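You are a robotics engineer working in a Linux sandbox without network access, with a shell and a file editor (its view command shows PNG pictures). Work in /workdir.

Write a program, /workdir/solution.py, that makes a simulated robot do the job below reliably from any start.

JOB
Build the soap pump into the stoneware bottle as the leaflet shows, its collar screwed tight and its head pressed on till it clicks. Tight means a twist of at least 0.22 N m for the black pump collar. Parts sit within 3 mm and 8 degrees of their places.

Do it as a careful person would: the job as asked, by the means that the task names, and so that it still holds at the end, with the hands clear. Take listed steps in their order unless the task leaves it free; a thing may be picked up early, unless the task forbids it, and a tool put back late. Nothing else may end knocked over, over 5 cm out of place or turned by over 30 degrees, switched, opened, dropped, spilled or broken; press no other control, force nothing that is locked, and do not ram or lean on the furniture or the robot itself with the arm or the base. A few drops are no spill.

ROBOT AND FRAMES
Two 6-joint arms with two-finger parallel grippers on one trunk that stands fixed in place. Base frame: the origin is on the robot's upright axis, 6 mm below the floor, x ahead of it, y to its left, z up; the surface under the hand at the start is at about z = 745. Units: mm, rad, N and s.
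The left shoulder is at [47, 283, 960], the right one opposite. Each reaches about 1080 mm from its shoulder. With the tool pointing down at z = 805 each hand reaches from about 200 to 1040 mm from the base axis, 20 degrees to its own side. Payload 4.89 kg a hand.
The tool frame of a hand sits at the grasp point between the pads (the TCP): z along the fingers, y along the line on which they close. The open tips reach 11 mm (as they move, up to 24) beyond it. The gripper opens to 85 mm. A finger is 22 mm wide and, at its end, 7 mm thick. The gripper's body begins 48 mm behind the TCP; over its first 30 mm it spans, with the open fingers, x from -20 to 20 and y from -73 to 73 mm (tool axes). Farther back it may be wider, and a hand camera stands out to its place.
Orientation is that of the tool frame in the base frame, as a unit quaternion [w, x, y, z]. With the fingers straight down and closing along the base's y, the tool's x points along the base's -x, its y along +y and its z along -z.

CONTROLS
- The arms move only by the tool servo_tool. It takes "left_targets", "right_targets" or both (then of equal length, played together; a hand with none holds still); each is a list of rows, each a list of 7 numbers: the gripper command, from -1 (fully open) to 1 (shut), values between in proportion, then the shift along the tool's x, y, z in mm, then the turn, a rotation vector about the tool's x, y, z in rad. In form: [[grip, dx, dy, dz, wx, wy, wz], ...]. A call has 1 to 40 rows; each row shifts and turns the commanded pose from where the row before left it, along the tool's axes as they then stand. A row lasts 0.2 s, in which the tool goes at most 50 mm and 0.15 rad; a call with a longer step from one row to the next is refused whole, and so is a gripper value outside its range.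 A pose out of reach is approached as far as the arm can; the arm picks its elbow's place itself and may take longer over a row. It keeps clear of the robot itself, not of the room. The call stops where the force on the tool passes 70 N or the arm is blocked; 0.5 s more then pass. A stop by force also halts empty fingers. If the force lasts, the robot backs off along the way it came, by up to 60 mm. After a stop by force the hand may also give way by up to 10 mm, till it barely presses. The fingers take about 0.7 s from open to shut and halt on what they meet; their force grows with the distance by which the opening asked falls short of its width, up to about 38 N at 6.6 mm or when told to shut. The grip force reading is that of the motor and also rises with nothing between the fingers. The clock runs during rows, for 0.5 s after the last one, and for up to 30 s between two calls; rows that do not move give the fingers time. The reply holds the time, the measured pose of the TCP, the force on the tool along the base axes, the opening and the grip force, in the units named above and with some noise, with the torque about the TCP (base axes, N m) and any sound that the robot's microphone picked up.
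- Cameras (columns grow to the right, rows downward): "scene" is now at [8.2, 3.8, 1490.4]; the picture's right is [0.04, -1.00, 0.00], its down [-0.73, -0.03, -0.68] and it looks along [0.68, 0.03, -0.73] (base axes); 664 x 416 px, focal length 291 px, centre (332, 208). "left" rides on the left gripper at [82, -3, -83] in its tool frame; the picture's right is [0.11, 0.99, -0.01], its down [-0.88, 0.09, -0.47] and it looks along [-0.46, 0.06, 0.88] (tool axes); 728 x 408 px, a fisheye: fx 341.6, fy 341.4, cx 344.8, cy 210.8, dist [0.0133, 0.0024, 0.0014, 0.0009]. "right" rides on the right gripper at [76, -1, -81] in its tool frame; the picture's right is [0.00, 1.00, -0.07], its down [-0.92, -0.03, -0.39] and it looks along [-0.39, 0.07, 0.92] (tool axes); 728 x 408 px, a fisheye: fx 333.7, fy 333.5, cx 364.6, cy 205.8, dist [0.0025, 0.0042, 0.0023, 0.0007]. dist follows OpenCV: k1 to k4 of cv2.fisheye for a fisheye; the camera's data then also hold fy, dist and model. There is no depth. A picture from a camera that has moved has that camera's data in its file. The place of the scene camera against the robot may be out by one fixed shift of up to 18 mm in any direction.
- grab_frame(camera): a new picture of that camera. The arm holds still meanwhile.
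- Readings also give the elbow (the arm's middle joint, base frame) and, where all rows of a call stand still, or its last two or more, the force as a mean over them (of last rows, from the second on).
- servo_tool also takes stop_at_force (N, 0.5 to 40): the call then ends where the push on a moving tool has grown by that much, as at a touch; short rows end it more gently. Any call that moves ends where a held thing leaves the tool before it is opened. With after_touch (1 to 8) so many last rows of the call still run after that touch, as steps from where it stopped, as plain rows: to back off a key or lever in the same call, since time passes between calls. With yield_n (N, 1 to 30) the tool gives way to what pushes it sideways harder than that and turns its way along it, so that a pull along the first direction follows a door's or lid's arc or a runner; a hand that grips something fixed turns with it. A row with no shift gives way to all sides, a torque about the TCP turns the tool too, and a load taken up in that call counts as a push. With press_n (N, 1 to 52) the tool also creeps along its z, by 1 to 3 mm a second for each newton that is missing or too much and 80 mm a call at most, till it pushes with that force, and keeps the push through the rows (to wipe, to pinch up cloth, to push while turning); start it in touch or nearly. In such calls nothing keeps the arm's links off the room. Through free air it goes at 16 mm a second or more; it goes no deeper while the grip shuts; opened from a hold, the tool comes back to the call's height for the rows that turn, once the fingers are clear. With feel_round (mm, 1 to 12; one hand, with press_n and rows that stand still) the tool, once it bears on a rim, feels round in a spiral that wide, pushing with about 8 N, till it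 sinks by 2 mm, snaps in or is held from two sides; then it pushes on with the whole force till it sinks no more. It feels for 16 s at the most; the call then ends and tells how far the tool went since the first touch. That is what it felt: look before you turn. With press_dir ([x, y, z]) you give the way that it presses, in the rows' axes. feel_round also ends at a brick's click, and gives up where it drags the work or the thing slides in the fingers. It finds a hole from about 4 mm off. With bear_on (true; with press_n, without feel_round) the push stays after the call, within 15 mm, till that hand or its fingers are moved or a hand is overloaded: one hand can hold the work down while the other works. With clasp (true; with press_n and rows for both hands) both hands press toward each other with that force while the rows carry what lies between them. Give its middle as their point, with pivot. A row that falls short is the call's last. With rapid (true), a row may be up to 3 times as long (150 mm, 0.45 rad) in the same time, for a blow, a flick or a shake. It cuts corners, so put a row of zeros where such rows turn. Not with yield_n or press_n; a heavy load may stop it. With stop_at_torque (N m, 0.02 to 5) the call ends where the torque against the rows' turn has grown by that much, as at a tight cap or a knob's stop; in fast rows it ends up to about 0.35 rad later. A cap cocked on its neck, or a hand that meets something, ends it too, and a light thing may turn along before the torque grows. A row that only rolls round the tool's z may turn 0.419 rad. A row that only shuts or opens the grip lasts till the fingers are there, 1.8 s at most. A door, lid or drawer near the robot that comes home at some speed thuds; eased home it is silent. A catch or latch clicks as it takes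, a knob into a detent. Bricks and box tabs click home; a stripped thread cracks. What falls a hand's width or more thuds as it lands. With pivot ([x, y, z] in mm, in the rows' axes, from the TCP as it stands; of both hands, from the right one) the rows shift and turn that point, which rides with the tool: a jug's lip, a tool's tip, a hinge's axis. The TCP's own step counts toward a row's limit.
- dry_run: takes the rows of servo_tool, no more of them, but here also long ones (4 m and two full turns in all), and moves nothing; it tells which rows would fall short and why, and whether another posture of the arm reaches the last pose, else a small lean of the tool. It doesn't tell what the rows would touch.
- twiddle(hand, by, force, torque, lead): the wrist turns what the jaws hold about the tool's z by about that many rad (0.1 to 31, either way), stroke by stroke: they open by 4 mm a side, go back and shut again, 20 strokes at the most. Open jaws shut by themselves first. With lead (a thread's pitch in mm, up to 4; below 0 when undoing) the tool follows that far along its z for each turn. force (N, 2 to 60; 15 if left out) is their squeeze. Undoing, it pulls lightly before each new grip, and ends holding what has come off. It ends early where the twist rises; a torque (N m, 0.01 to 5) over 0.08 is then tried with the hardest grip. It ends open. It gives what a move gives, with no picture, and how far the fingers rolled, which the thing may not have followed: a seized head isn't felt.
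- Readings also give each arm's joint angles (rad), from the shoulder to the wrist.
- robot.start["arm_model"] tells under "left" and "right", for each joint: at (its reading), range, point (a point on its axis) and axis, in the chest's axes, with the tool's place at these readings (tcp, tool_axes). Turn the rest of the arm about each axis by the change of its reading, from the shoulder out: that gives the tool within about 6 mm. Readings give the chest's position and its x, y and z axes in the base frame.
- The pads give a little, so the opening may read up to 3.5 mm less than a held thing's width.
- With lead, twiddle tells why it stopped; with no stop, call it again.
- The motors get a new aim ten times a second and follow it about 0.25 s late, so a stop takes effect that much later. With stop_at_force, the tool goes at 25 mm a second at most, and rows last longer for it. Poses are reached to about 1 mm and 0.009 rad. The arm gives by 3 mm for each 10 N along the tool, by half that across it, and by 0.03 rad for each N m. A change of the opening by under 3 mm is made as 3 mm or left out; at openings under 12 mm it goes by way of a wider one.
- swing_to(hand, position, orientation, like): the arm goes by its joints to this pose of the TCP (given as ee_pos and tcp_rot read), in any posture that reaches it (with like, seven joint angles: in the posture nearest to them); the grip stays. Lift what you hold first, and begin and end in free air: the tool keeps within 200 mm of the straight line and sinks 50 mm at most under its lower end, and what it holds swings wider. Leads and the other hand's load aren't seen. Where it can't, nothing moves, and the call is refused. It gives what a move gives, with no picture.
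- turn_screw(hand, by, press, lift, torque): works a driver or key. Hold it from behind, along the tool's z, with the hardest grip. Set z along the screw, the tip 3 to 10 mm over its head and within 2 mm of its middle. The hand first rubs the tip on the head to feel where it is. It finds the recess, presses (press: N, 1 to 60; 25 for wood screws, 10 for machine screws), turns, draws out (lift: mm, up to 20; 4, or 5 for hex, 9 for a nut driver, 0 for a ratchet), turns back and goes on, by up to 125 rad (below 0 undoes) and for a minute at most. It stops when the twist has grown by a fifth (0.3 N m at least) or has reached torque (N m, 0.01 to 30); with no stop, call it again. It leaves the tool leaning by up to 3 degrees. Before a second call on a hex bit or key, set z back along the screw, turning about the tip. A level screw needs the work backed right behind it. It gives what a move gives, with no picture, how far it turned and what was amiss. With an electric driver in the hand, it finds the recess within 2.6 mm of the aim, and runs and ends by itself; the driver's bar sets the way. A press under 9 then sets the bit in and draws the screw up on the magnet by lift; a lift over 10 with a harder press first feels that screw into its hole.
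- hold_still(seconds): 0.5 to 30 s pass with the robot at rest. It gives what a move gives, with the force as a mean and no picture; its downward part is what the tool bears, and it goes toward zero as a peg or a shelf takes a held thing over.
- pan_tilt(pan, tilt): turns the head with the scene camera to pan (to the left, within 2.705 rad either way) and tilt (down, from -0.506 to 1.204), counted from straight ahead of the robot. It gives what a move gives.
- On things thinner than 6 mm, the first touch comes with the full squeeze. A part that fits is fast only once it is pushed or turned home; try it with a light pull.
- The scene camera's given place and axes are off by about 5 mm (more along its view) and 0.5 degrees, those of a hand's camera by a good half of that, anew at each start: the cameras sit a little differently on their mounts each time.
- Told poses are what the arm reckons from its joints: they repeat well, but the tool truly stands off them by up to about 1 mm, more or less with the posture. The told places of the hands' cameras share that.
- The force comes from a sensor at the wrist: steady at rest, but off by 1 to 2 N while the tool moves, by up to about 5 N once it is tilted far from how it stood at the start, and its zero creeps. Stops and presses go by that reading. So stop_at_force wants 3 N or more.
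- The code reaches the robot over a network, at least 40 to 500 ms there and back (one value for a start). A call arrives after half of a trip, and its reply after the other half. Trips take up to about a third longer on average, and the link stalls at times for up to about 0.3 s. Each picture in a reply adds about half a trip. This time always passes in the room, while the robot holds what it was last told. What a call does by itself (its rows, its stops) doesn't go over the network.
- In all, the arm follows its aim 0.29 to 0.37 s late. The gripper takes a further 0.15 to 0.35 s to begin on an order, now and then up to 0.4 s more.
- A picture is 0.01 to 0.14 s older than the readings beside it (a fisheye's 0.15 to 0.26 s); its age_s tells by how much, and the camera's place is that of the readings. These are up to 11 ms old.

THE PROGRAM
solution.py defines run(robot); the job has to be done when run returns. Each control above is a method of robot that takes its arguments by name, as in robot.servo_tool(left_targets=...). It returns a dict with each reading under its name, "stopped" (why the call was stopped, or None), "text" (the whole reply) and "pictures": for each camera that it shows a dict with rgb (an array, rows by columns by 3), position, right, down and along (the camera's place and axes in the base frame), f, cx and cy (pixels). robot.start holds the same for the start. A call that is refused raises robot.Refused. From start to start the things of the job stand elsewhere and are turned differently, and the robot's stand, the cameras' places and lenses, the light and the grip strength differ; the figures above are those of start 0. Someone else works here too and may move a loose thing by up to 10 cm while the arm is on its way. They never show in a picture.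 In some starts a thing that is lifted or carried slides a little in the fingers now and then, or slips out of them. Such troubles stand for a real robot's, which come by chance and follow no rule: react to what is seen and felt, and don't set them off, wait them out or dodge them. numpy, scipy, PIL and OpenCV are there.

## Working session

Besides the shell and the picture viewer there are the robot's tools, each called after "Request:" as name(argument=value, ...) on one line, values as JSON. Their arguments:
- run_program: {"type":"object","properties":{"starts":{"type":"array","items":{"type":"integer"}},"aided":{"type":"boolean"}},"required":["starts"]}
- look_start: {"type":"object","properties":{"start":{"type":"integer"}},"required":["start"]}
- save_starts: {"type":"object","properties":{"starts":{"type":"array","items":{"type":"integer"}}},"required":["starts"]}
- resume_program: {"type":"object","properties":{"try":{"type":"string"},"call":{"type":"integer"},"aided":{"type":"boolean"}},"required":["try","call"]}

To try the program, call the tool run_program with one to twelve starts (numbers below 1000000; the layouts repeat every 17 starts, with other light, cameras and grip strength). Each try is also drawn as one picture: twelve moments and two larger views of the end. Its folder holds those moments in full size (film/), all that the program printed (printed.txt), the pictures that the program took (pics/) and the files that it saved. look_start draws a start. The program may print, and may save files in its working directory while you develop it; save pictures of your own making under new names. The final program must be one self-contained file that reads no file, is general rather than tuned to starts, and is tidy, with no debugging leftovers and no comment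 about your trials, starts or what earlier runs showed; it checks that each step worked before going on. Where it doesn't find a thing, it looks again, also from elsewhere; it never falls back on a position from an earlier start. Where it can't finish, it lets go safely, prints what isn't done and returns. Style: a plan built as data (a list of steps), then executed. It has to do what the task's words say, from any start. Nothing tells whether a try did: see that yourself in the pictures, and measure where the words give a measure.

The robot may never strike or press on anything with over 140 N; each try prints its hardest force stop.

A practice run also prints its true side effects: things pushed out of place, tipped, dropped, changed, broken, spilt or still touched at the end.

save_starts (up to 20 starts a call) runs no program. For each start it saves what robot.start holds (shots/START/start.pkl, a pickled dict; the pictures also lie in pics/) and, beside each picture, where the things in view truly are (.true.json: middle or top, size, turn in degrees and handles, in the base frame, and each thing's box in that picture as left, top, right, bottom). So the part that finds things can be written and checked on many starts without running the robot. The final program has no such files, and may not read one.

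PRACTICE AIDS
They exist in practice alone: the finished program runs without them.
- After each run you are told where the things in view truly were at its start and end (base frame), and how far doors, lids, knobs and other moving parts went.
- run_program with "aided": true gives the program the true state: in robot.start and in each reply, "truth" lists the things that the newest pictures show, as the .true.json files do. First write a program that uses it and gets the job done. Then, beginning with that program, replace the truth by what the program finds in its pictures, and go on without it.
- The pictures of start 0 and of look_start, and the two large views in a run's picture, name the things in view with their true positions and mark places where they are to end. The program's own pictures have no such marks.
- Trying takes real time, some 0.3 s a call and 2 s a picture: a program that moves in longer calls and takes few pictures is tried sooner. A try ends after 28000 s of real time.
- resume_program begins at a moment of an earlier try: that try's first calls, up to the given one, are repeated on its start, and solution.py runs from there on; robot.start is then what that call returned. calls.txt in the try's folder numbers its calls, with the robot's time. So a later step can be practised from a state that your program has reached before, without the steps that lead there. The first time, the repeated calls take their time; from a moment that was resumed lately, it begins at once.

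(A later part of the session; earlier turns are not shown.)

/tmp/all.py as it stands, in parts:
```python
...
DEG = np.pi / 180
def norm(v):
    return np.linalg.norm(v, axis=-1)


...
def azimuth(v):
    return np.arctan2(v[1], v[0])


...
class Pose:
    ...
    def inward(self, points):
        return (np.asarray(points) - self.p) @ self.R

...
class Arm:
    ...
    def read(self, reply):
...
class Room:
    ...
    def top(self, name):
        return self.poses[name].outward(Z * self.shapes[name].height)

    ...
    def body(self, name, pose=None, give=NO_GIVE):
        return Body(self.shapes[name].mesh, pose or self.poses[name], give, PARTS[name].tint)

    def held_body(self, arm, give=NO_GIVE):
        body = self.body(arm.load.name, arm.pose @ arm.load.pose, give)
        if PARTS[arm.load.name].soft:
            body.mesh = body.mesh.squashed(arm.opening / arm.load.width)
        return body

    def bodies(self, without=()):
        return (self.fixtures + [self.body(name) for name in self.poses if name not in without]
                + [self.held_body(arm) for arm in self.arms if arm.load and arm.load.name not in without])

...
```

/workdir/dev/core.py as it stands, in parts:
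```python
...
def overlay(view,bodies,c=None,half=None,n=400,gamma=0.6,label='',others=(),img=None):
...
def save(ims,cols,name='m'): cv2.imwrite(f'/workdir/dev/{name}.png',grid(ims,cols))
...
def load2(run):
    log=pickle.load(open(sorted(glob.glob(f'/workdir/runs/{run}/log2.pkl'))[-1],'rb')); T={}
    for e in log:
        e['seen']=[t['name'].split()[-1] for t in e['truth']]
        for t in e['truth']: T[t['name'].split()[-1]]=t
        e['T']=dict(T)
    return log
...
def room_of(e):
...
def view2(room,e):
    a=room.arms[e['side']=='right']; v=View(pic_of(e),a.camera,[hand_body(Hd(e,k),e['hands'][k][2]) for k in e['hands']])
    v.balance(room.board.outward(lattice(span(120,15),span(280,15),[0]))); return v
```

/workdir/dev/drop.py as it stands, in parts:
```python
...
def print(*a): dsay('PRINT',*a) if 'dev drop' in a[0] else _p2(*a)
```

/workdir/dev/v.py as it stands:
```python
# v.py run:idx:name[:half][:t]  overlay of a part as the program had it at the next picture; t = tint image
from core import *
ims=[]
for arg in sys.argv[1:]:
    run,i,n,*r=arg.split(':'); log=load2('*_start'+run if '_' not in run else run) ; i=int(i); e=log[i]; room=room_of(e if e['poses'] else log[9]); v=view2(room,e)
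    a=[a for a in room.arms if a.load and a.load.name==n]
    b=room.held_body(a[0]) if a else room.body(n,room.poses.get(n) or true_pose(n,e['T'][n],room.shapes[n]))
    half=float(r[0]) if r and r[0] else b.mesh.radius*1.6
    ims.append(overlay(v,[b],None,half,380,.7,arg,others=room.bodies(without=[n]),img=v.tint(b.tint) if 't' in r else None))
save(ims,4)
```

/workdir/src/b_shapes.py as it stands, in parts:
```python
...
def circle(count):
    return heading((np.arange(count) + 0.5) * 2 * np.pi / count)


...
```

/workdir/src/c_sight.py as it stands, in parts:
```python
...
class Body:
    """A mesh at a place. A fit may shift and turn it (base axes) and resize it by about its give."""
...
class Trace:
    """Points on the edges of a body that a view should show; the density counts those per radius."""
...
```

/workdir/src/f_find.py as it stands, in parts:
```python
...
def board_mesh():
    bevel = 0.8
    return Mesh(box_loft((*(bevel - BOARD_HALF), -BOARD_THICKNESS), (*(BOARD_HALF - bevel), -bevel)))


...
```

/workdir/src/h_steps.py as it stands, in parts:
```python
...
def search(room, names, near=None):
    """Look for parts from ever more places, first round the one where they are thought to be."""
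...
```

```bash
cd /workdir && cat > dev/p.sh <<'EOF'
#!/bin/bash
# p.sh RUN : troubles per start
for d in /workdir/runs/$1_*; do echo -n "${d##*start}: "; grep PRINT $d/trace.txt | sed 's/.*PRINT //; s/^[^:]*: //; s/dev drop /v/; s/from close by, what looked like/CLOSE/; s/ has slipped.*/ SLIP/; s/the fingers did not get hold of/NOHOLD/; s/the //g' | cut -c1-48 | uniq -c | sed 's/^ *1 //; s/^ *//' | tr '\n' '|'; echo; done
EOF
cat > dev/s.sh <<'EOF'
#!/bin/bash
# s.sh START from-pattern nlines [width] [exclude]
sed -n "/$2/,\$p" /workdir/runs/*_start$1/trace.txt | grep -v ' \(fetch\|set_in\|inspect\|clear_hands\) \|lower_in [a-z]* \[[^#]*$\|take [^#]*$\|calibrate' | grep -v "${5:-zzzz}" | sed 's/  */ /g; s/^ *[0-9]* [0-9]* [0-9]* //; s/PRINT [^:]*:/!!/; s/\[ /[/g; s/\. /.0 /g' | cut -c1-${4:-125} | head -$3
EOF
chmod +x dev/*.sh; dev/p.sh 028; grep -h light_in runs/028_*/trace.txt | grep -o '(.*)' | tr '\n' ' '; dev/s.sh 122 survey 48 125 'try_at\|track_bottle'
```

```text
112: vpiston|vcollar|vsleeve|The pump is built.|
113: NOHOLD seal|vspring|vpiston|vcollar|vsleeve|vhead|The pump is built.|
114: vseal|vspring|vpiston|vcollar|vsleeve|vhead|6 not found: head|set head on, its nozzle over label; press head o|
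115: vseal|seal SLIP|NOHOLD ball|6 CLOSE ball does not|let ball into chamber; set spring on ball; set b|
116: vseal|vchamber|vball|4 CLOSE ball does not|2 ball does not stay in its place|let ball into chamber; set spring on ball; set b|
117: vseal|vchamber|bottle is not where it was|7 NOHOLD ball|let ball into chamber; set spring on ball; set b|
118: vseal|vcollar|bottle is not where it was|vsleeve|The pump is built.|
119: vseal|seal SLIP|vspring|vpiston|vcollar|2 sleeve is not on bottle|2 sleeve does not go in|NOHOLD sleeve|2 sleeve does not go in|slide yellow sleeve onto piston; set head on, it|
120: NOHOLD seal|vseal|seal does not go in|vspring|vpiston|vsleeve|sleeve SLIP|vhead|2 not found: head|CLOSE head does not|3 not found: head|set head on, its nozzle over label; press head o|
121: vseal|vball|vspring|vpiston|vcollar|vhead|CLOSE head does not|5 not found: head|set head on, its nozzle over label; press head o|
122: not found: bottle, sleeve, spring, piston|vseal|seal does not sit in fingers as it should|seal does not go in|vchamber|6 no hand can get at chamber|lower white chamber through seal; press chamber |
123: vseal|vchamber|vball|vspring|vpiston|vcollar|CLOSE collar does not|5 not found: collar|set black collar over piston; screw collar tight|
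(0.07 0.07) (0.37 0.04) (0.22 0.18) (0.04 0.03) (0.30 0.03) (0.11 0.09) (0.11 0.09) (0.31 0.04) (0.16 0.13) (0.05 0.05) (0.05 0.05) (0.05 0.05) (0.08 0.07) (0.39 0.06) (0.19 0.18) (0.06 0.05) (0.33 0.05) (0.18 0.12) (0.07 0.06) (0.46 0.04) (0.19 0.15) (0.07 0.06) (0.37 0.03) (0.24 0.21) (0.04 0.04) (0.24 0.03) (0.13 0.10) survey 
spot bottle None #8 -> None m0.20 
spot collar None #8 -> P[906.0 -214.3 749.8] tilt 1.3 az -5 m0.35 | err [-2.0 -1.0 -0.8] tilt 1/0
spot seal None #8 -> P[710.9 -148.0 759.7] tilt 21.2 az 1 m0.57 | err [-3.4 -1.1 3.3] tilt 159/30
spot chamber None #8 -> P[948.7 280.4 754.7] tilt 84.9 az 7 m0.62 | err [-1.7 -1.4 -0.6] tilt 85/84
spot head None #8 -> P[788.3 -237.6 749.2] tilt 4.4 az -104 m0.35 | err [-1.0 -1.7 -0.4] tilt 4/0 yaw -1.4
spot sleeve None #8 -> None m0.28 
spot spring None #8 -> None m0.17 
spot ball None #8 -> P[760.7 171.3 784.8] tilt 0.0 az 3 m0.17 | err [-10.3 -8.7 22.0 ] tilt 0/0
spot piston None #8 -> None m0.21 
search (bottle sleeve spring piston)
spot bottle None #16 -> None m0.06 
spot sleeve None #16 -> None m0.15 
spot spring None #16 -> None m0.17 
spot piston None #16 -> None m0.09 
spot bottle None #22 -> None m0.16 
spot sleeve None #22 -> None m0.26 
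spot spring None #22 -> None m0.17 
spot piston None #22 -> None m0.18 
spot bottle None #32 -> None m0.08 
spot sleeve None #32 -> None m0.16 
spot spring None #32 -> None m0.12 
spot piston None #32 -> None m0.19 
!! not found: the bottle, the sleeve, the spring, the piston
survey 
spot bottle None #41 -> P[807.9 -4.6 749.4] tilt 0.0 az -177 m0.47 | err [-1.2 -0.6 -1.5] tilt 0/0 yaw -0.2
spot collar None #41 -> P[905.8 -213.8 749.4] tilt 0.0 az 13 m0.43 | err [-2.2 -0.8 -0.9] tilt 0/0
spot seal None #41 -> P[717.0 -147.6 746.2] tilt 28.4 az 8 m0.57 | err [-1.2 -0.7 -1.6] tilt 28/30
spot chamber None #41 -> P[950.0 282.2 752.4] tilt 83.6 az 5 m0.64 | err [-1.3 -0.9 -1.3] tilt 84/84
spot head None #41 -> P[788.8 -236.2 749.4] tilt 0.0 az -103 m0.28 | err [-0.8 -1.3 -0.9] tilt 0/0 yaw 0.4
spot sleeve None #41 -> P[691.2 18.9 740.7] tilt 0.0 az -11 m0.60 | err [-0.8 -1.1 -1.6] tilt 0/0
spot spring None #41 -> P[974.0 -128.6 749.4] tilt 0.0 az -2 m0.24 | err [-2.0 -0.6 -0.9] tilt 0/0
spot ball None #41 -> P[768.8 178.6 761.6] tilt 0.0 az 3 m0.24 | err [-2.2 -1.4 -1.1] tilt 0/0
spot piston None #41 -> P[915.0 -135.9 749.4] tilt 0.0 az 8 m0.33 | err [-1.0 -0.9 -1.6] tilt 0/0
search ()
install seal
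track seal #42 -> True m0.69 | err [-0.7 -0.8 -1.6] tilt 28/30
take right seal w35 lean 6 pad [0.0 0.0 -4.] #42 -> None m0.69 opening 16.1
!! dev drop seal
install seal
search (seal) [706.4 -146.8 812.9]
spot seal None #46 -> P[768.8 -137.9 749.4] tilt 0.0 az 2 m0.65 | err [-1.2 -0.9 -1.8] tilt 0/0
spot seal ([768.8 -137.9 749.4]) #50 -> P[769.4 -138.0 749.4] tilt 0.0 az -18 m0.55 | err [-0.6 -1.0 -1.8] tilt 0/0
track seal #51 -> True m0.72 | err [-0.4 -0.7 -1.8] tilt 0/0
take right seal w35 lean 0 pad [0.0 0.0 -4.] #51 -> None m0.72 opening 16.1
track_load right #53 -> 0.04 m0.06 inhand [-2.4 -0.2 27.8] rel [0.8 2.8] h 154.8 tilt 4.1 | err [1.8 1.2 -41.6] tilt 4/0
!! the seal does not sit in the fingers as it should
put_down right
```

```bash
cd /workdir && dev/s.sh 122 'does not sit' 44 135 'try_at\|track_bottle' | awk 'NR<14 || NR>38'; dev/s.sh 122 'install chamber' 10 135 'try_at\|track_bottle'; cd dev; cat > t28.py <<'EOF'
from core import *
log=load2('*_start122'); ims=[]
for i in (9,42): print(log[i]['board'][0],azimuth(log[i]['board'][1][:,0])/DEG,log[i]['board'][2])
room=room_of(log[9]); b=Body(board_mesh(),room.board,size=room.scale)
for i in (1,2,4,7):
    e=log[i]; v=view2(room,e); im=(255*(v.rgb/255)**.7).astype(np.uint8)[...,::-1].copy()
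    for p in Trace(v,b,density=60).pixels: cv2.circle(im,tuple(int(x) for x in p),1,(0,255,0),-1)
    ims.append(cv2.resize(im,(546,306)))
for i in (52,53):
    e=log[i]; r=room_of(e); v=view2(r,e); im=(255*(v.rgb/255)**.7).astype(np.uint8)[...,::-1].copy(); ims.append(cv2.resize(im,(546,306)))
save(ims,3)
EOF
python t28.py
```

```text
!! the seal does not sit in the fingers as it should
put_down right
STOP 21 (right hand): force 
install seal
search (seal) [764.3 -128.4 754.1]
spot seal None #57 -> P[766.4 -136.0 749.4] tilt 0.0 az -11 m0.65 | err [-1.6 -1.0 -1.8] tilt 0/0
spot seal ([766.4 -136.0 749.4]) #61 -> P[766.7 -136.0 749.4] tilt 0.0 az -15 m0.54 | err [-1.3 -1.0 -1.8] tilt 0/0
track seal #62 -> True m0.73 | err [-1.5 -1.0 -1.8] tilt 0/0
take right seal w35 lean 0 pad [0.0 0.0 -4.] #62 -> None m0.73 opening 15.5
track_load right #64 -> 0.46 m0.50 inhand [0.3 -0.1 23.3] rel [-0.7 -0.1] h 160.5 tilt 1.2 | err [-1.0 -1.9 -0.8] tilt 1/1
track_load right #66 -> 0.51 m0.51 inhand [0.3 0.1 23.7] rel [0.0 -0.1] h 143.1 tilt 0.4 | err [-1.3 -2.2 -1.1] tilt 0/1
STOP 5 (right hand): force 
lower_in right [0.0 0.0 0.] #66 -> False m0.51 rel [0.2 -0.3] h 139.1 tilt 0.1 [0.0 0.4 1.0 ]
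STOP 5 (right hand): force 
lower_in right [-0.6 1.9 0.0 ] #88 -> False m0.53 rel [-0.5 1.8] h 139.1 tilt 0.3 [-0.5 0.1 1.1]
track_load right #90 -> 0.52 m0.52 inhand [0.2 0.1 23.7] rel [-0.3 1.7] h 142.6 tilt 0.2 | err [-0.5 -1.4 -0.5] tilt 0/1
STOP 6 (right hand): force 
lower_in right [-1.9 -0.6 0.0 ] #90 -> False m0.52 rel [-1.7 -0.6] h 138.8 tilt 0.4 [0.0 0.3 0.8]
track_load right #92 -> 0.52 m0.52 inhand [0.0 -0.1 23.8] rel [-1.5 -0.5] h 142.2 tilt 0.2 | err [-0.7 -1.6 -1.0 ] tilt 0/1
install chamber
track chamber #114 -> True m0.83 | err [-0.5 -0.1 -1.3] tilt 84/84
take left chamber w33 lean 70 pad [0.0 0.0 -5.] #114 -> None m0.83 opening 32.9
SOUND heard: thud
!! dev drop chamber
install chamber
search (chamber) [965.3 165.3 822.6]
spot chamber None #118 -> P[975.7 291.4 751.4] tilt 85.5 az 15 m0.58 | err [0.7 -0.6 -3.4] tilt 85/85
spot chamber ([1006.2 185.1 740.7]) #120 -> P[976.5 291.7 751.4] tilt 84.1 az 15 m0.62 | err [0.4 -0.5 -1.9] tilt 84/85
!! no hand can get at the chamber
[850.57  -5.98 772.9 ] 2.784392429850856 0.9547208862515963
[860.18  -2.14 749.43] 2.7229631550282227 0.9730317898461199
```

View /workdir/dev/m.png

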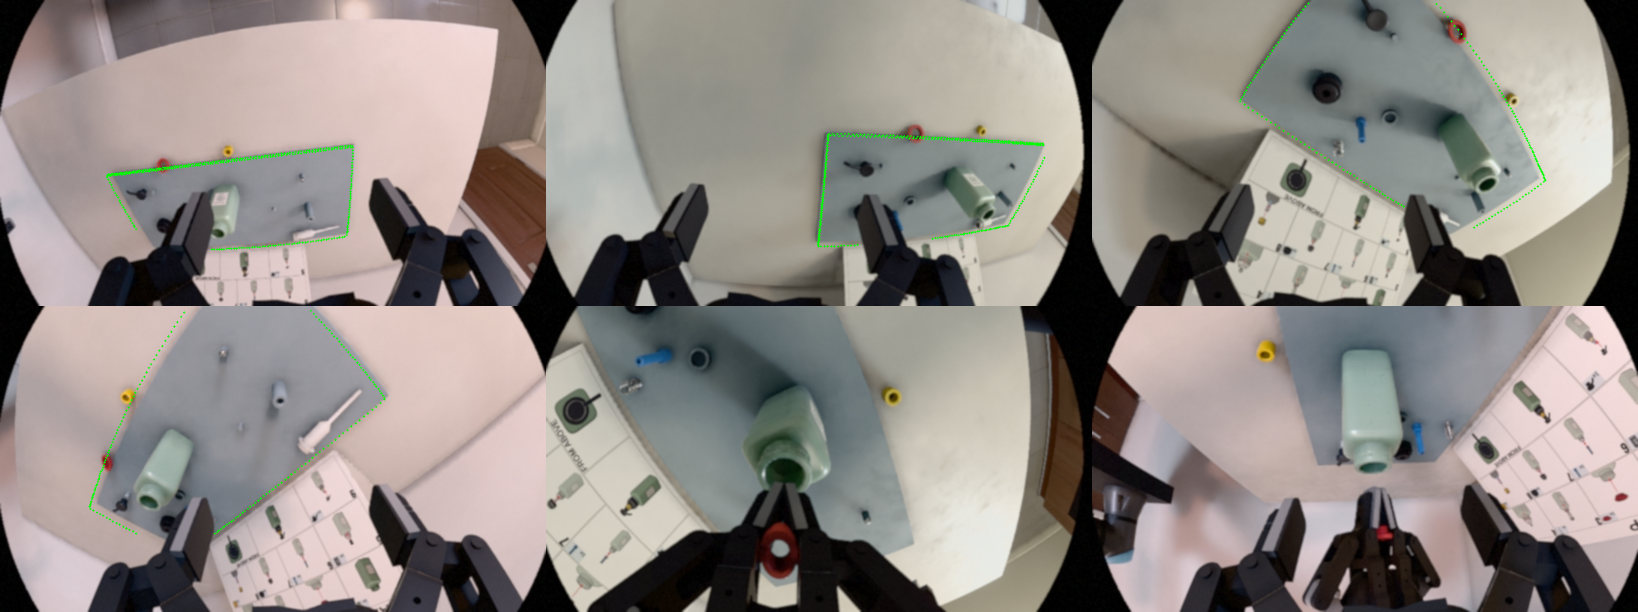

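```bash
cd /workdir && grep -n -i '70 N\|passed 70\|70\.[0-9] N' runs/028_start122/*.txt | cut -c1-250 | head -3; head -c 600 runs/028_start122/calls.txt; for d in runs/02[78]_*; do echo -n "${d##*start}: "; sed -n '/install seal/,/install chamber/p' $d/trace.txt | grep 'lower_in.*->\|take.*->\|spot_on' | sed 's/.*opening/o/; s/.*lower_in.*-> \(.\).* h \([0-9.]*\).*/\1\2/; s/.*spot_on.* h \([0-9.]*\).*/S\1/' | head -9 | tr '\n' ' '; echo; done; grep -n STOP runs/028_start122/trace.txt | grep -v 'force *$' | cut -c1-200; grep -n 'seal' old/*.py dev/main[1-6].py dev/e[1-7].py 2>/dev/null| grep -i 'squ\|grip\|open' | head -8 | cut -c1-200
```

```text
runs/028_start122/trace.txt:300: 421  743  817   STOP 8 (right hand): the force on the tool passed its limit at 70 N (the readings are from afte 
1 0.1 s grab_frame
2 0.5 s grab_frame
3 0.8 s grab_frame
4 4.9 s servo_tool
5 6.1 s hold_still
6 6.3 s grab_frame
7 9.0 s servo_tool
8 10.2 s hold_still
9 10.4 s grab_frame
10 12.8 s servo_tool
11 14.0 s hold_still
12 14.2 s grab_frame
13 17.9 s servo_tool
14 20.2 s servo_tool
15 21.4 s hold_still
16 21.6 s grab_frame
17 24.3 s servo_tool
18 25.5 s hold_still
19 25.7 s grab_frame
20 28.2 s servo_tool
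21 29.4 s hold_still
22 29.6 s grab_frame
23 32.9 s servo_tool
24 47.4 s servo_tool
25 48.6 s hold_still
26 48.8 s grab_frame
27 51.9 s servo_tool
28 53.1 s hold_still
29 53.4 s grab_frame
30 56.1100: o 15.9 T136.9 S137.3 S130.8 
101: o 15.6 T136.6 S136.8 S130.8 
102: o 16.0 T135.7 S135.8 S130.8 
103: o 15.6 T134.2 S136.2 S130.8 
104: o 16.1 T136.2 S136.6 S130.8 
105: o 16.1 T137.0 S137.0 S130.8 
106: o 15.6 T136.0 S138.5 S130.8 
107: o 15.9 T136.5 S136.6 S130.8 
108: o 16.3 o 16.3 T134.8 S135.6 S130.8 
109: o 15.6 o 15.6 T136.6 S139.5 S138.7 S137.9 S130.8 
110: o 16.0 o 16.0 T135.0 S134.8 S130.8 
111: o 15.6 T134.9 S136.5 S130.8 
112: o 15.7 T135.6 S135.6 S130.8 
113: o 15.5 T135.1 S135.0 S130.8 
114: o 16.0 o 16.4 T136.8 S136.1 S130.8 
115: o 15.3 o 13.6 o 13.2 o 15.3 T136.3 S136.3 S130.8 
116: o 15.6 o 15.6 T137.0 S137.0 S130.8 
117: o 16.4 o 16.4 o 16.1 T135.6 S136.5 S130.8 
118: o 15.5 o 15.2 T134.6 S135.0 S130.8 
119: o 16.0 o 15.2 o 12.0 o 16.0 T136.1 S135.6 S130.8 
120: o 15.6 o 15.6 F141.7 F141.7 F141.8 F142.1 F141.5 F141.7 F141.2 
121: o 16.4 o 13.6 o 16.4 T136.5 S136.2 S130.8 
122: o 16.1 o 16.1 o 15.5 F139.1 F138.9 F139.1 F139.4 F138.9 F138.8 
123: o 15.7 o 15.1 T136.4 S136.1 S130.8 
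300: 421  743  817   STOP 8 (right hand): the force on the tool passed its limit at 70 N (the readings are from afte 
dev/e1.py:42:    'seal': Part('red', (0, 180), bulk=6, grips=(Grip(8.4, 36), Grip(1, 26.4)), depth=4,
```

```bash
cd /workdir && sed -n '288,306p' runs/028_start122/trace.txt | grep -v 'track_bottle\| inspect' | sed 's/  */ /g' | cut -c1-170; echo; dev/s.sh 120 'install seal' 22 150 'try_at\|track_bottle\|STOP'; cd dev; python - <<'EOF'
from core import *
ims=[]
for run,tag in (('122',66),('120',None),('118',None)):
    log=load2('*_start'+run); i=tag or int(re.search(r'lower_in.*#(\d+)',open(glob.glob(f'../runs/*_start{run}/trace.txt')[0]).read())[1])
    for k in (i-1,i):
        room=room_of(log[i+1 if run!='118' else i]); r0=room_of(log[k]); v=view2(r0,log[k]); a=[a for a in r0.arms if a.load][0]
        ims.append(overlay(v,[],r0.held_body(a).middle-Z*5,34,380,.6,run))
save(ims,4)
EOF
```

```text
 400 709 774 track_load right #107 -> 0.57 m0.58 inhand [-0.4 0.1 28.4] rel [ 0.3 -0.2] h 154.4 tilt 1.0 | err [-0.7 -1.9 -1.2] tilt 1/0
 405 715 782 track_load right #109 -> 0.56 m0.56 inhand [-0.3 -0.1 28.9] rel [0.4 0.2] h 142.6 tilt 1.0 | err [-0.6 -2. -0.8] tilt 1/0
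 405 715 782 lower_in right [0. 0. 0.]
 408 721 791 STOP 3 (right hand): force 
 409 722 793 lower_in right [0. 0. 0.] #109 -> True m0.56 rel [-0. -0.3] h 136.0 tilt 0.2 [ 0.1 0.2 -0.9]
 415 729 801 spot_on_bottle seal #111 -> P[807.5 -5.2 881.9] tilt 0.0 az -178 m0.66 rel [0. 0.] h 135.8 tilt 0.0 | err [-0.5 -1.2 -1.4] tilt 0/1
 415 729 801 press_home seal 20 (25 48)
 420 741 809 STOP 7 (right hand): force 
 421 743 817 STOP 8 (right hand): the force on the tool passed its limit at 70 N (the readings are from afte 
 428 753 834 spot_on_bottle seal #113 -> P[807.9 -4.8 877. ] tilt 0.0 az -178 m0.66 rel [0. 0.] h 130.8 tilt 0.0 | err [-1.1 -1.8 -1.2] tilt 0/0
 428 753 834 install chamber
 428 753 834 fetch chamber
 433 765 842 track chamber #114 -> True m0.83 | err [-0.5 -0.1 -1.3] tilt 84/84

install seal
track seal #9 -> True m0.70 | err [-2.4 0.8 1.6] tilt 2/0
!! the fingers did not get hold of the seal
install seal
search (seal) [486.5 158.8 749.7]
spot seal None #13 -> P[489.3 153.7 741.0 ] tilt 0.0 az 9 m0.63 | err [-0.7 0.7 -1.4] tilt 0/0
spot seal ([489.3 153.7 740.9]) #17 -> P[489.7 153.5 741.0 ] tilt 0.0 az 10 m0.53 | err [-0.3 0.5 -1.3] tilt 0/0
track seal #18 -> True m0.70 | err [-0.6 0.5 -1.3] tilt 0/0
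take left seal w34 lean 0 pad [0.0 0.0 -4.] #18 -> None m0.70 opening 15.6
!! dev drop seal
install seal
search (seal) [493.0 148.2 802.7]
spot seal None #22 -> P[454.8 132.4 732.4] tilt 0.0 az 0 m0.64 | err [-0.2 0.4 -0.9] tilt 0/0
spot seal ([454.8 132.4 732.4]) #26 -> P[455.3 132.2 732.4] tilt 0.0 az -8 m0.53 | err [0.3 0.2 -0.9] tilt 0/0
track seal #27 -> True m0.70 | err [-0.2 0.1 -0.9] tilt 0/0
take left seal w34 lean 0 pad [0.0 0.0 -4.] #27 -> None m0.70 opening 15.6
track_load left #29 -> 0.46 m0.50 inhand [1.6 0.0 20.5] rel [0.1 1.3] h 161.3 tilt 0.7 | err [-1.0 1.4 0.0 ] tilt 1/0
track_load left #31 -> 0.52 m0.52 inhand [2.0 -0.2 20.5] rel [0.5 -0.5] h 142.4 tilt 1.5 | err [-0.7 1.9 0.5] tilt 2/1
track_load left #33 -> 0.50 m0.51 inhand [2.2 -0.2 20.4] rel [-0.2 0.2] h 143.0 tilt 0.3 | err [-0.6 1.9 0.3] tilt 0/2
lower_in left [0.0 0.0 0.] #33 -> False m0.51 rel [0.0 0.3] h 141.7 tilt 0.3 [0.1 0.1 0.5]
track_load left #35 -> 0.48 m0.49 inhand [2.3 -0.1 20.3] rel [-0.2 0.4] h 142.7 tilt 0.4 | err [-1.6 2.0 1.1] tilt 0/2
lower_in left [0.0 0.0 0.] #35 -> False m0.49 rel [-0.0 -0.6] h 141.7 tilt 0.2 [-0.2 -0.2 -0.3]
```

View /workdir/dev/m.png

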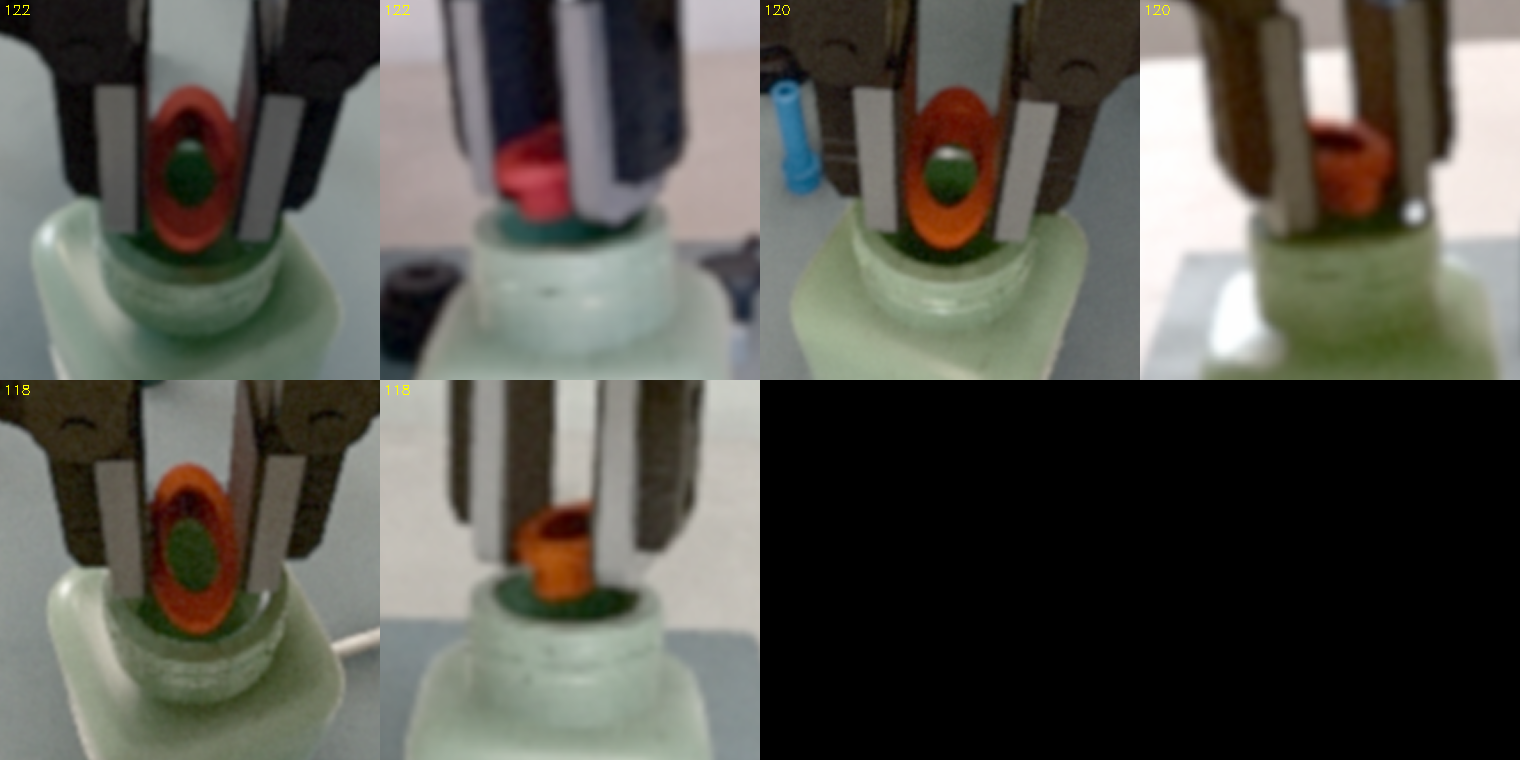

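```bash
cd /workdir && dev/s.sh 115 'install ball' 9 140 'track_bottle\|install\|search'; echo; dev/s.sh 116 'dev drop ball' 8 140 'track_bottle\|install\|search'; dev/s.sh 116 'dev drop ball' 100 140 'track_bottle\|install\|search\|try_at' | tail -8 | head -5; echo; grep ' spot ' runs/028_start117/trace.txt | head -9 | sed 's/.*spot \([a-z]*\).*m0/\1 m0/; s/tilt.*//' | tr '\n' ';'; dev/s.sh 117 'dev drop chamber' 26 140 'install\|search\|try_at\|track_load' | tail -22; cd dev; python - <<'EOF'
from core import *
ims=[]
for run in ('115','116','117'):
    log=load2('*_start'+run); I=[i for i,e in enumerate(log) if 'ball' in e['tag']]
    for k in ([I[0],I[1],I[5],I[6],I[7],I[8]]):
        r0=room_of(log[k]); v=view2(r0,log[k]); ims.append(overlay(v,[r0.body('ball',r0.ball_stand)],np.array(log[k]['T']['ball']['centre']),20,250,.6,run+':%d'%k))
save(ims,6)
EOF
```

```text
track ball #66 -> True m0.43 | err [-0.9 -0.9 1.1] tilt 0/0
!! the fingers did not get hold of the ball
try_at ball [734.3 -265.2 752.5] 0 #70 -> (0.25 P[732.1 -269.6 752.5] tilt 0.0 az -0) m0.25 
try_at ball [780.0 -133.1 752.5] 0 #70 -> (0.31 P[795.5 -116.2 752.5] tilt 0.0 az -1) m0.31 
try_at ball [574.9 -177.6 744.1] 0 #70 -> (0.00 P[559.3 -156.8 744.1] tilt 0.0 az -0) m0.00 
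spot ball None #70 -> None m0.00 
spot ball None #78 -> P[618.1 47.1 764.1] tilt 0.0 az 5 m0.00 | err [-1.9 -4.9 0.1] tilt 0/53
try_at ball [618.1 47.1 752.5] 0 #82 -> (0.45 P[616.4 46.6 752.5] tilt 0.0 az -6) m0.45 
spot ball ([618.1 47.1 752.5]) #82 -> None m0.45 

!! dev drop ball
try_at ball [721.1 -226.8 750.0 ] 0 #52 -> (0.41 P[721.6 -234.6 750.0 ] tilt 0.0 az -0) m0.41 
try_at ball [640.0 -143.8 750.0 ] 0 #52 -> (0.16 P[651.7 -141.7 750.0 ] tilt 0.0 az 0) m0.16 
try_at ball [243.2 66.5 741.5] 0 #52 -> (0.35 P[241.3 66.9 741.5] tilt 0.0 az 0) m0.35 
try_at ball [240.2 -17.5 741.5] 0 #52 -> (0.36 P[240.0 -14.4 741.5] tilt 0.0 az -0) m0.36 
try_at ball [505.6 -95.0 741.5] 0 #52 -> (0.00 P[493.4 -75.8 741.5] tilt 0.0 az -0) m0.00 
try_at ball [505.1 -111.0 741.5] 0 #52 -> (0.13 P[504.5 -114.0 741.5] tilt 0.0 az -1) m0.13 
spot ball None #52 -> P[240.0 -14.4 741.5] tilt 0.0 az -0 m0.13 | err [-573.0 -30.4 -0.4] tilt 0/124
track ball #170 -> False m0.52 | err [-235.1 117.2 19.8] tilt 0/124
spot ball None #174 -> P[239.2 -11.8 741.5] tilt 0.0 az -0 m0.36 | err [-573.8 -27.8 -0.4] tilt 0/124
spot ball ([239.2 -11.8 741.5]) #178 -> P[577.9 133.2 761.7] tilt 0.0 az -2 m0.36 | err [-235.1 117.2 19.8] tilt 0/124
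track ball #179 -> False m0.36 | err [-235.1 117.2 19.8] tilt 0/124
spot ball None #183 -> P[239.5 -13.2 741.5] tilt 0.0 az 0 m0.50 | err [-573.5 -29.2 -0.4] tilt 0/124

bottle m0.03 | err [-0.6 -0.4 -0.1] ;collar m0.43 | err [-0.6  0.7  1.1] ;seal m0.62 | err [-0.8 -0.6  0.1] ;chamber m0.67 | err [-0.5  0.3  0.6] ;head m0.38 | err [ 0.  -0.7  1.2] ;sleeve m0.62 | err [-0.3  0.8  0. ] ;spring m0.17 | err [-0.3 -1.   1. ] ;ball m0.17 | err [-0.5 -1.2 -0.1] ;piston m0.32 | err [-1.  -0.4  0.5] ;take left chamber w33 lean 70 pad [0.0 -0.0 -5.] #52 -> None m0.78 opening 32.9
track_bottle () #54 -> True m0.41 [785.1 -9.5 751.8] -171.1 | err [1.0 -0.6 0.4] tilt 0/0 yaw -1.1
track_bottle () #56 -> True m0.40 [784.1 -9.3 751.7] -171.0 | err [-0.0 -0.3 0.3] tilt 0/0 yaw -1.0
track_bottle () #58 -> True m0.40 [784.3 -9.5 751.6] -171.0 | err [0.2 -0.5 0.2] tilt 0/0 yaw -1.0
STOP 5 (left hand): force 
track_bottle () #60 -> True m0.40 [784.3 -9.6 751.6] -170.8 | err [0.2 -0.6 0.2] tilt 0/0 yaw -0.8
STOP 3 (left hand): force 
track_bottle () #62 -> True m0.41 [784.2 -9.5 751.6] -170.9 | err [0.1 -0.5 0.2] tilt 0/0 yaw -0.9
STOP 3 (left hand): force 
track_bottle () #64 -> True m0.41 [784.1 -9.6 751.6] -171.0 | err [0.0 -0.6 0.2] tilt 0/0 yaw -1.0
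STOP 3 (left hand): force 
track_bottle () #66 -> True m0.40 [784.2 -9.5 751.7] -170.9 | err [0.1 -0.5 0.2] tilt 0/0 yaw -0.9
STOP 3 (left hand): force 
STOP 6 (left hand): force 
lower_in left [0.0 0.0 0.] #66 -> False m0.27 rel [-1.0 1.7] h 138.9 tilt 0.8 [-0.7 -0.7 -0.2]
track_bottle () #68 -> True m0.40 [784.3 -9.8 751.7] -170.8 | err [0.2 -0.8 0.3] tilt 0/0 yaw -0.8
STOP 3 (left hand): force 
track_bottle () #70 -> True m0.39 [784.3 -9.6 751.7] -170.9 | err [0.2 -0.7 0.2] tilt 0/0 yaw -0.9
STOP 3 (left hand): force 
track_bottle () #72 -> True m0.40 [784.3 -9.9 751.8] -170.9 | err [0.2 -0.9 0.3] tilt 0/0 yaw -0.9
STOP 3 (left hand): force 
track_bottle () #74 -> True m0.40 [784.2 -9.7 751.9] -170.8 | err [0.1 -0.7 0.5] tilt 0/0 yaw -0.8
```

View /workdir/dev/m.png

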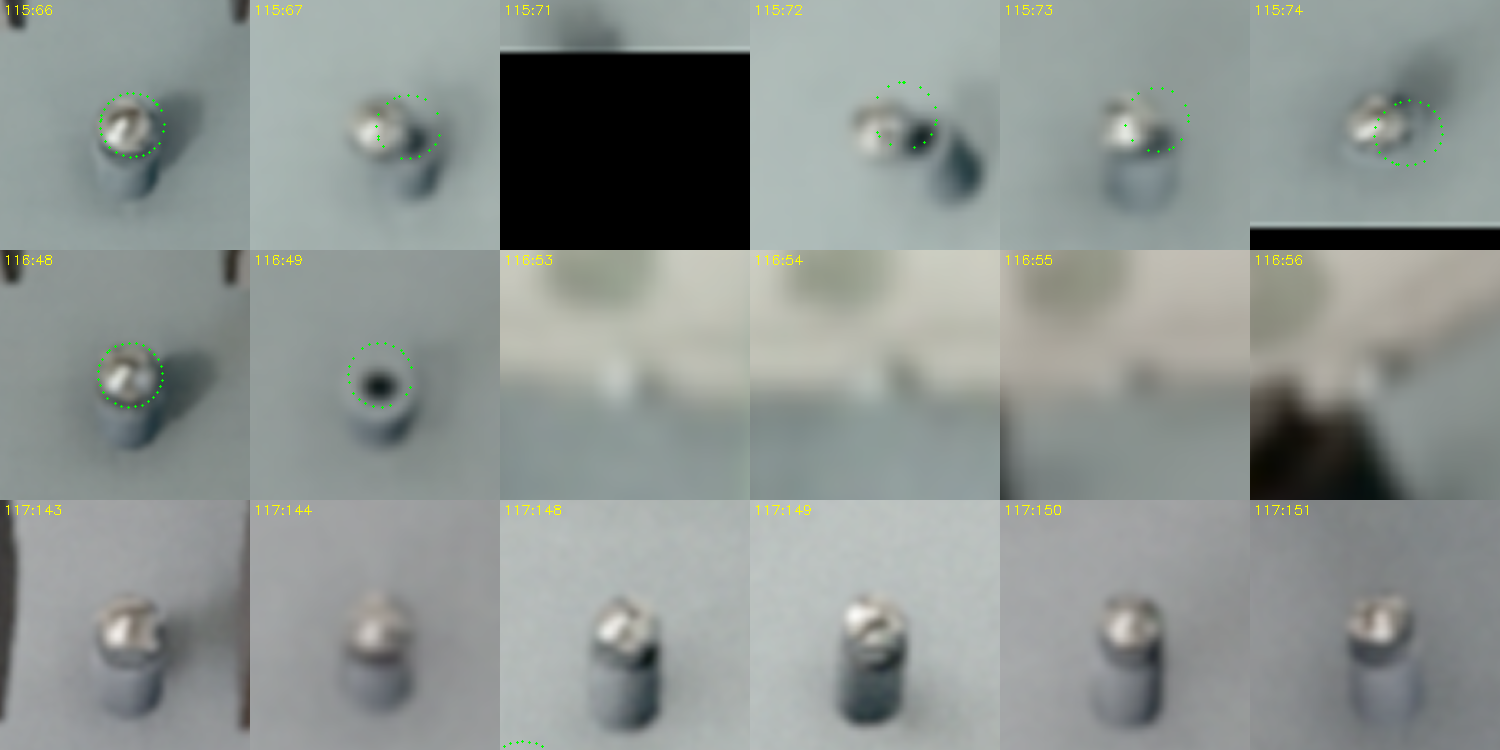

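```bash
cd /workdir && dev/s.sh 117 'dev drop chamber' 300 150 'install\|search\|try_at\|track_bottle\|STOP' | awk '/track_load/{n++; if(n>6 && n%6) next} {print}' | head -34 | sed 's/track_load left//; s/inhand//'; cd dev;  python - <<'EOF'
from core import *
log=load2('*_start117'); last=None
for i,e in enumerate(log):
    c=e['T'].get('bottle',{}).get('centre')
    if c and (last is None or norm(np.subtract(c,last))>2): print(i,e['tag'],c,e['call']); last=c
EOF
python v.py 117:55:chamber:75 117:56:chamber:75 117:59:chamber:75 117:60:chamber:75
```

```text
!! dev drop chamber
spot chamber None #47 -> P[725.7 182.4 754.3] tilt 83.6 az 77 m0.69 | err [-0.3 0.1 0.6] tilt 84/84
spot chamber ([833.8 156.6 751.3]) #51 -> P[725.4 182.2 754.2] tilt 83.6 az 77 m0.66 | err [-0.5 0.1 0.6] tilt 84/84
track chamber #52 -> True m0.78 | err [-0.3 0.1 0.6] tilt 84/84
take left chamber w33 lean 70 pad [0.0 -0.0 -5.] #52 -> None m0.78 opening 32.9
 #54 -> 0.27 m0.31  [112.8 -0.7 71.2] rel [5.2 -8.6] h 155.2 tilt 1.1 | err [5.3 -9.2 -1.5] tilt 1/0
 #56 -> 0.25 m0.28  [113.5 -0.9 71.0 ] rel [-0.5 0.2] h 145.3 tilt 0.4 | err [4.6 -8.4 -2.4] tilt 0/1
 #58 -> 0.25 m0.22  [113.4 -0.7 70.9] rel [-0.5 0.4] h 145.5 tilt 0.4 | err [4.7 -8.5 -2.3] tilt 0/1
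 #60 -> 0.26 m0.26  [113.2 -0.7 70.5] rel [-1.0 1.] h 138.6 tilt 0.5 | err [4.7 -8.7 -2.0 ] tilt 1/1
 #62 -> 0.26 m0.27  [113.1 -0.6 70.3] rel [-1.3 1.2] h 138.7 tilt 0.8 | err [4.5 -8.7 -2.0 ] tilt 1/1
 #64 -> 0.25 m0.27  [113.3 -0.9 69.4] rel [-1.6 1.6] h 138.8 tilt 0.9 | err [5.2 -8.4 -1.9] tilt 1/1
lower_in left [0.0 0.0 0.] #66 -> False m0.27 rel [-1.0 1.7] h 138.9 tilt 0.8 [-0.7 -0.7 -0.2]
 #76 -> 0.25 m0.28  [113.9 -1.0 67.6] rel [-1.4 3.2] h 138.8 tilt 1.1 | err [4.4 -8.5 -1.6] tilt 1/0
lower_in left [0.0 0.0 0.] #76 -> False m0.28 rel [-0.8 2.3] h 138.6 tilt 0.8 [-0.6 -0.3 -0.8]
lower_in left [0.6 -1.0 0.0 ] #86 -> False m0.31 rel [-11.2 18.9] h 138.8 tilt 3.7 [-0.5 -1.1 0.0 ]
 #88 -> 0.28 m0.28  [121.9 -1.2 39.3] | err [-2.6 4.2 -1.6] tilt 6/2
lower_in left [-0.6 1.0 0.0 ] #96 -> False m0.26 rel [-12.8 21.2] h 135.8 tilt 5.9 [-1.6 -1.7 -0.5]
 #100 -> 0.25 m0.25  [123.2 -1.9 24.7] | err [-3.0 4.2 -1.1] tilt 9/5
lower_in left [1.0 0.6 0.0 ] #106 -> False m0.26 rel [-10.2 18.7] h 118.5 tilt 7.1 [-0.6 -1.9 -0.2]
 #112 -> 0.33 m0.37  [106.0 -0.1 -40.6] | err [-0.4 -0.4 -0.2] tilt 21/21
lower_in left [-1.0 -0.6 -0.1] #116 -> False m0.31 [-1.1 -1.4 -1.4]
!! the bottle is not where it was
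put_down left
spot bottle None #122 -> P[810.3 -22.5 751.3] tilt 0.0 az -173 m0.44 | err [-0.8 -0.5 -0.1] tilt 0/0 yaw -0.6
spot chamber None #125 -> P[690.8 113.9 754.3] tilt 83.6 az -180 m0.58 | err [-1.5 -0.3 2.6] tilt 84/82
spot chamber ([690.3 225.0 751.3]) #128 -> P[690.6 113.7 754.2] tilt 83.6 az -180 m0.62 | err [-1.6 -0.5 2.6] tilt 84/82
track chamber #129 -> True m0.67 | err [-0.2 -0.4 2.6] tilt 84/82
take left chamber w33 lean 42 pad [0.0 0.0 -5.] #129 -> None m0.67 opening 32.9
 #137 -> 0.46 m0.45  [79.6 -0.0 113.1] rel [-0.4 0.8] h 145.4 tilt 0.2 | err [-0.9 -0.1 0.6] tilt 0/0
lower_in left [0.0 0.0 0.] #139 -> True m0.35 rel [-0.8 0.4] h 30.0 tilt 0.5 [-1.2 -0.7 0.5]
spot_on_bottle chamber #141 -> P[810.1 -22.6 767.8] tilt 0.0 az -173 m0.43 rel [0.0 0.] h 16.6 tilt 0.0 | err [-0.9 0.4 -0.0 ] tilt 0/0
light_in_bore #142 -> (0.05 0.05) m0.41 
press_home chamber 14 (20 40)
track ball #143 -> True m0.41 | err [-35.5 8.8 -0.1] tilt 0/1
3 survey [784.0, -9.0, 819.0] 6
113 install chamber/set_in [792.0, -13.0, 819.0] 422
115 install chamber/set_in [799.0, -16.0, 819.0] 428
117 install chamber/set_in [810.0, -22.0, 819.0] 437
```

View /workdir/dev/m.png

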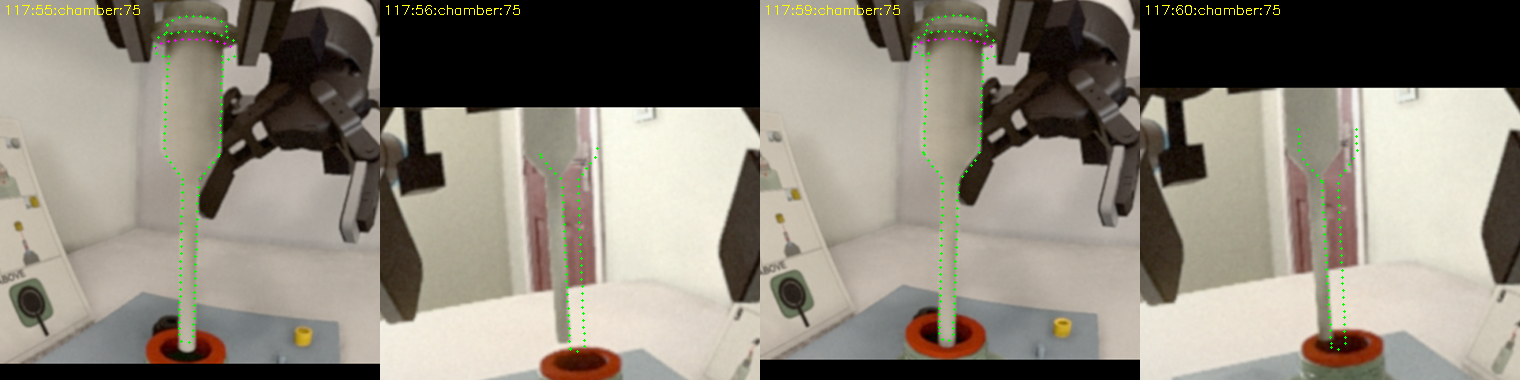

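```bash
cd /workdir && dev/s.sh 119 'screw_collar' 300 150 'install\|search\|try_at\|track_bottle\|STOP' | head -19 | sed 's/track_load//; s/inhand//'; cd dev; python - <<'EOF'
from core import *
ims=[]
log=load2('*_start119'); I=[i for i,e in enumerate(log) if 'sleeve/inspect' in e['tag']][0]
for k in (I-4,I-3,I-2,I-1,I,I+1):
    r0=room_of(log[k]); v=view2(r0,log[k]); ims.append(overlay(v,[r0.body('piston')],r0.top('piston'),36,250,.6,'119:%d'%k,others=r0.bodies(['piston'])))
for run,n in (('114','head'),('120','head'),('121','head'),('123','collar')):
    log=load2('*_start'+run); I=[i for i,e in enumerate(log) if n+'/fetch/search' in e['tag']]; t=log[I[3]]['T'][n]; print(run,t['centre'],t['tilt'],t['yaw'],room_of(log[I[0]]).board.inward(t['centre']))
    for k in I[:3]:
        r0=room_of(log[k]); v=view2(r0,log[k]); ims.append(overlay(v,[],np.array(t['centre']),50,250,.6,run+':%d'%k))
save(ims,6)
EOF
```

```text
screw_collar 
steady_bottle 
screw_stroke left 0.02 #143 -> False m0.34 [672.9 -104.6 912.5] [-2.7 0.5 7.2] 0.05 roll 2.6
screw_stroke left 0.02 #145 -> False m0.34 [671.8 -104.5 910.1] [-1.0 0.7 4.6] 0.05 roll 2.6
screw_stroke left 0.01 #147 -> False m0.35 [672.0 -104.7 908.2] [-2.2 1.2 5.8] 0.04 roll 2.7
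screw_stroke left 0.00 #149 -> True m0.35 [672.0 -104.3 908.0 ] [-2.3 0.7 4.2] 0.65 roll -0.6
spot_on_bottle collar #151 -> P[671.8 -104.2 876.9] tilt 0.0 az -168 m0.44 rel [0.0 0.] h 125.7 tilt 0.0 | err [-0.2 -0.2 -1.2] tilt 0/0
track sleeve #152 -> True m0.68 | err [-0.3 -0.5 -1.3] tilt 0/0
take right sleeve w21 lean 0 pad [0.0 0.0 -5.] #152 -> None m0.68 opening 20.4
 right #154 -> 0.52 m0.52  [-0.1 -0.4 29.5] rel [-9.7 -4.6] h 206.4 tilt 1.1 | err [0.5 -0.0 -1.7] tilt 1/0
 right #156 -> 0.52 m0.52  [-0.6 -0.4 29.8] rel [-10.0 -0.3] h 196.8 tilt 0.1 | err [0.4 0.3 -1.7] tilt 0/1
 right #158 -> 0.51 m0.51  [-0.4 -0.7 29.7] rel [-10.0 -0.4] h 200.0 tilt 0.1 | err [0.5 0.1 -1.7] tilt 0/1
 right #160 -> 0.55 m0.54  [-0.8 -0.4 30.0 ] rel [-9.8 -0.6] h 202.5 tilt 0.2 | err [0.5 0.4 -2.2] tilt 0/1
 right #162 -> 0.54 m0.53  [-1.0 -0.3 30.4] rel [-9.8 0.1] h 206.3 tilt 0.7 | err [0.6 0.8 -2.7] tilt 1/2
lower_in right [0.0 0.0 0.] #162 -> False m0.53 rel [-8.9 -2.2] h 189.0 tilt 0.3 [0.2 -0.2 0.4]
 right #164 -> 0.53 m0.53  [-1.2 -0.3 30.4] rel [-9.2 -2.1] h 208.6 tilt 0.0 | err [0.2 0.7 -2.8] tilt 0/1
 right #166 -> 0.53 m0.53  [-1.0 -0.3 30.1] rel [-12.4 -4.6] h 213.0 tilt 0.3 | err [1.0 0.1 -2.4] tilt 0/1
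 right #168 -> 0.53 m0.54  [-0.6 -0.2 30.2] rel [-12.4 -5.4] h 214.6 tilt 0.4 | err [0.7 0.3 -2.5] tilt 0/1
lower_in right [0.0 0.0 0.] #168 -> False m0.54 rel [-7.0 -2.3] h 189.3 tilt 0.4 [0.5 0.0 0.2]
114 [767.0, -53.0, 761.0] 180 -93.0 [-48.79 -63.3   11.2 ]
120 [565.0, -178.0, 751.0] 69 -10.0 [ -75.56 -276.29   10.05]
121 [592.0, -244.0, 769.0] 180 -173.0 [ -98.35 -192.37   13.9 ]
123 [783.0, 33.0, 775.0] 66 104.0 [153.74  -2.09  17.71]
```

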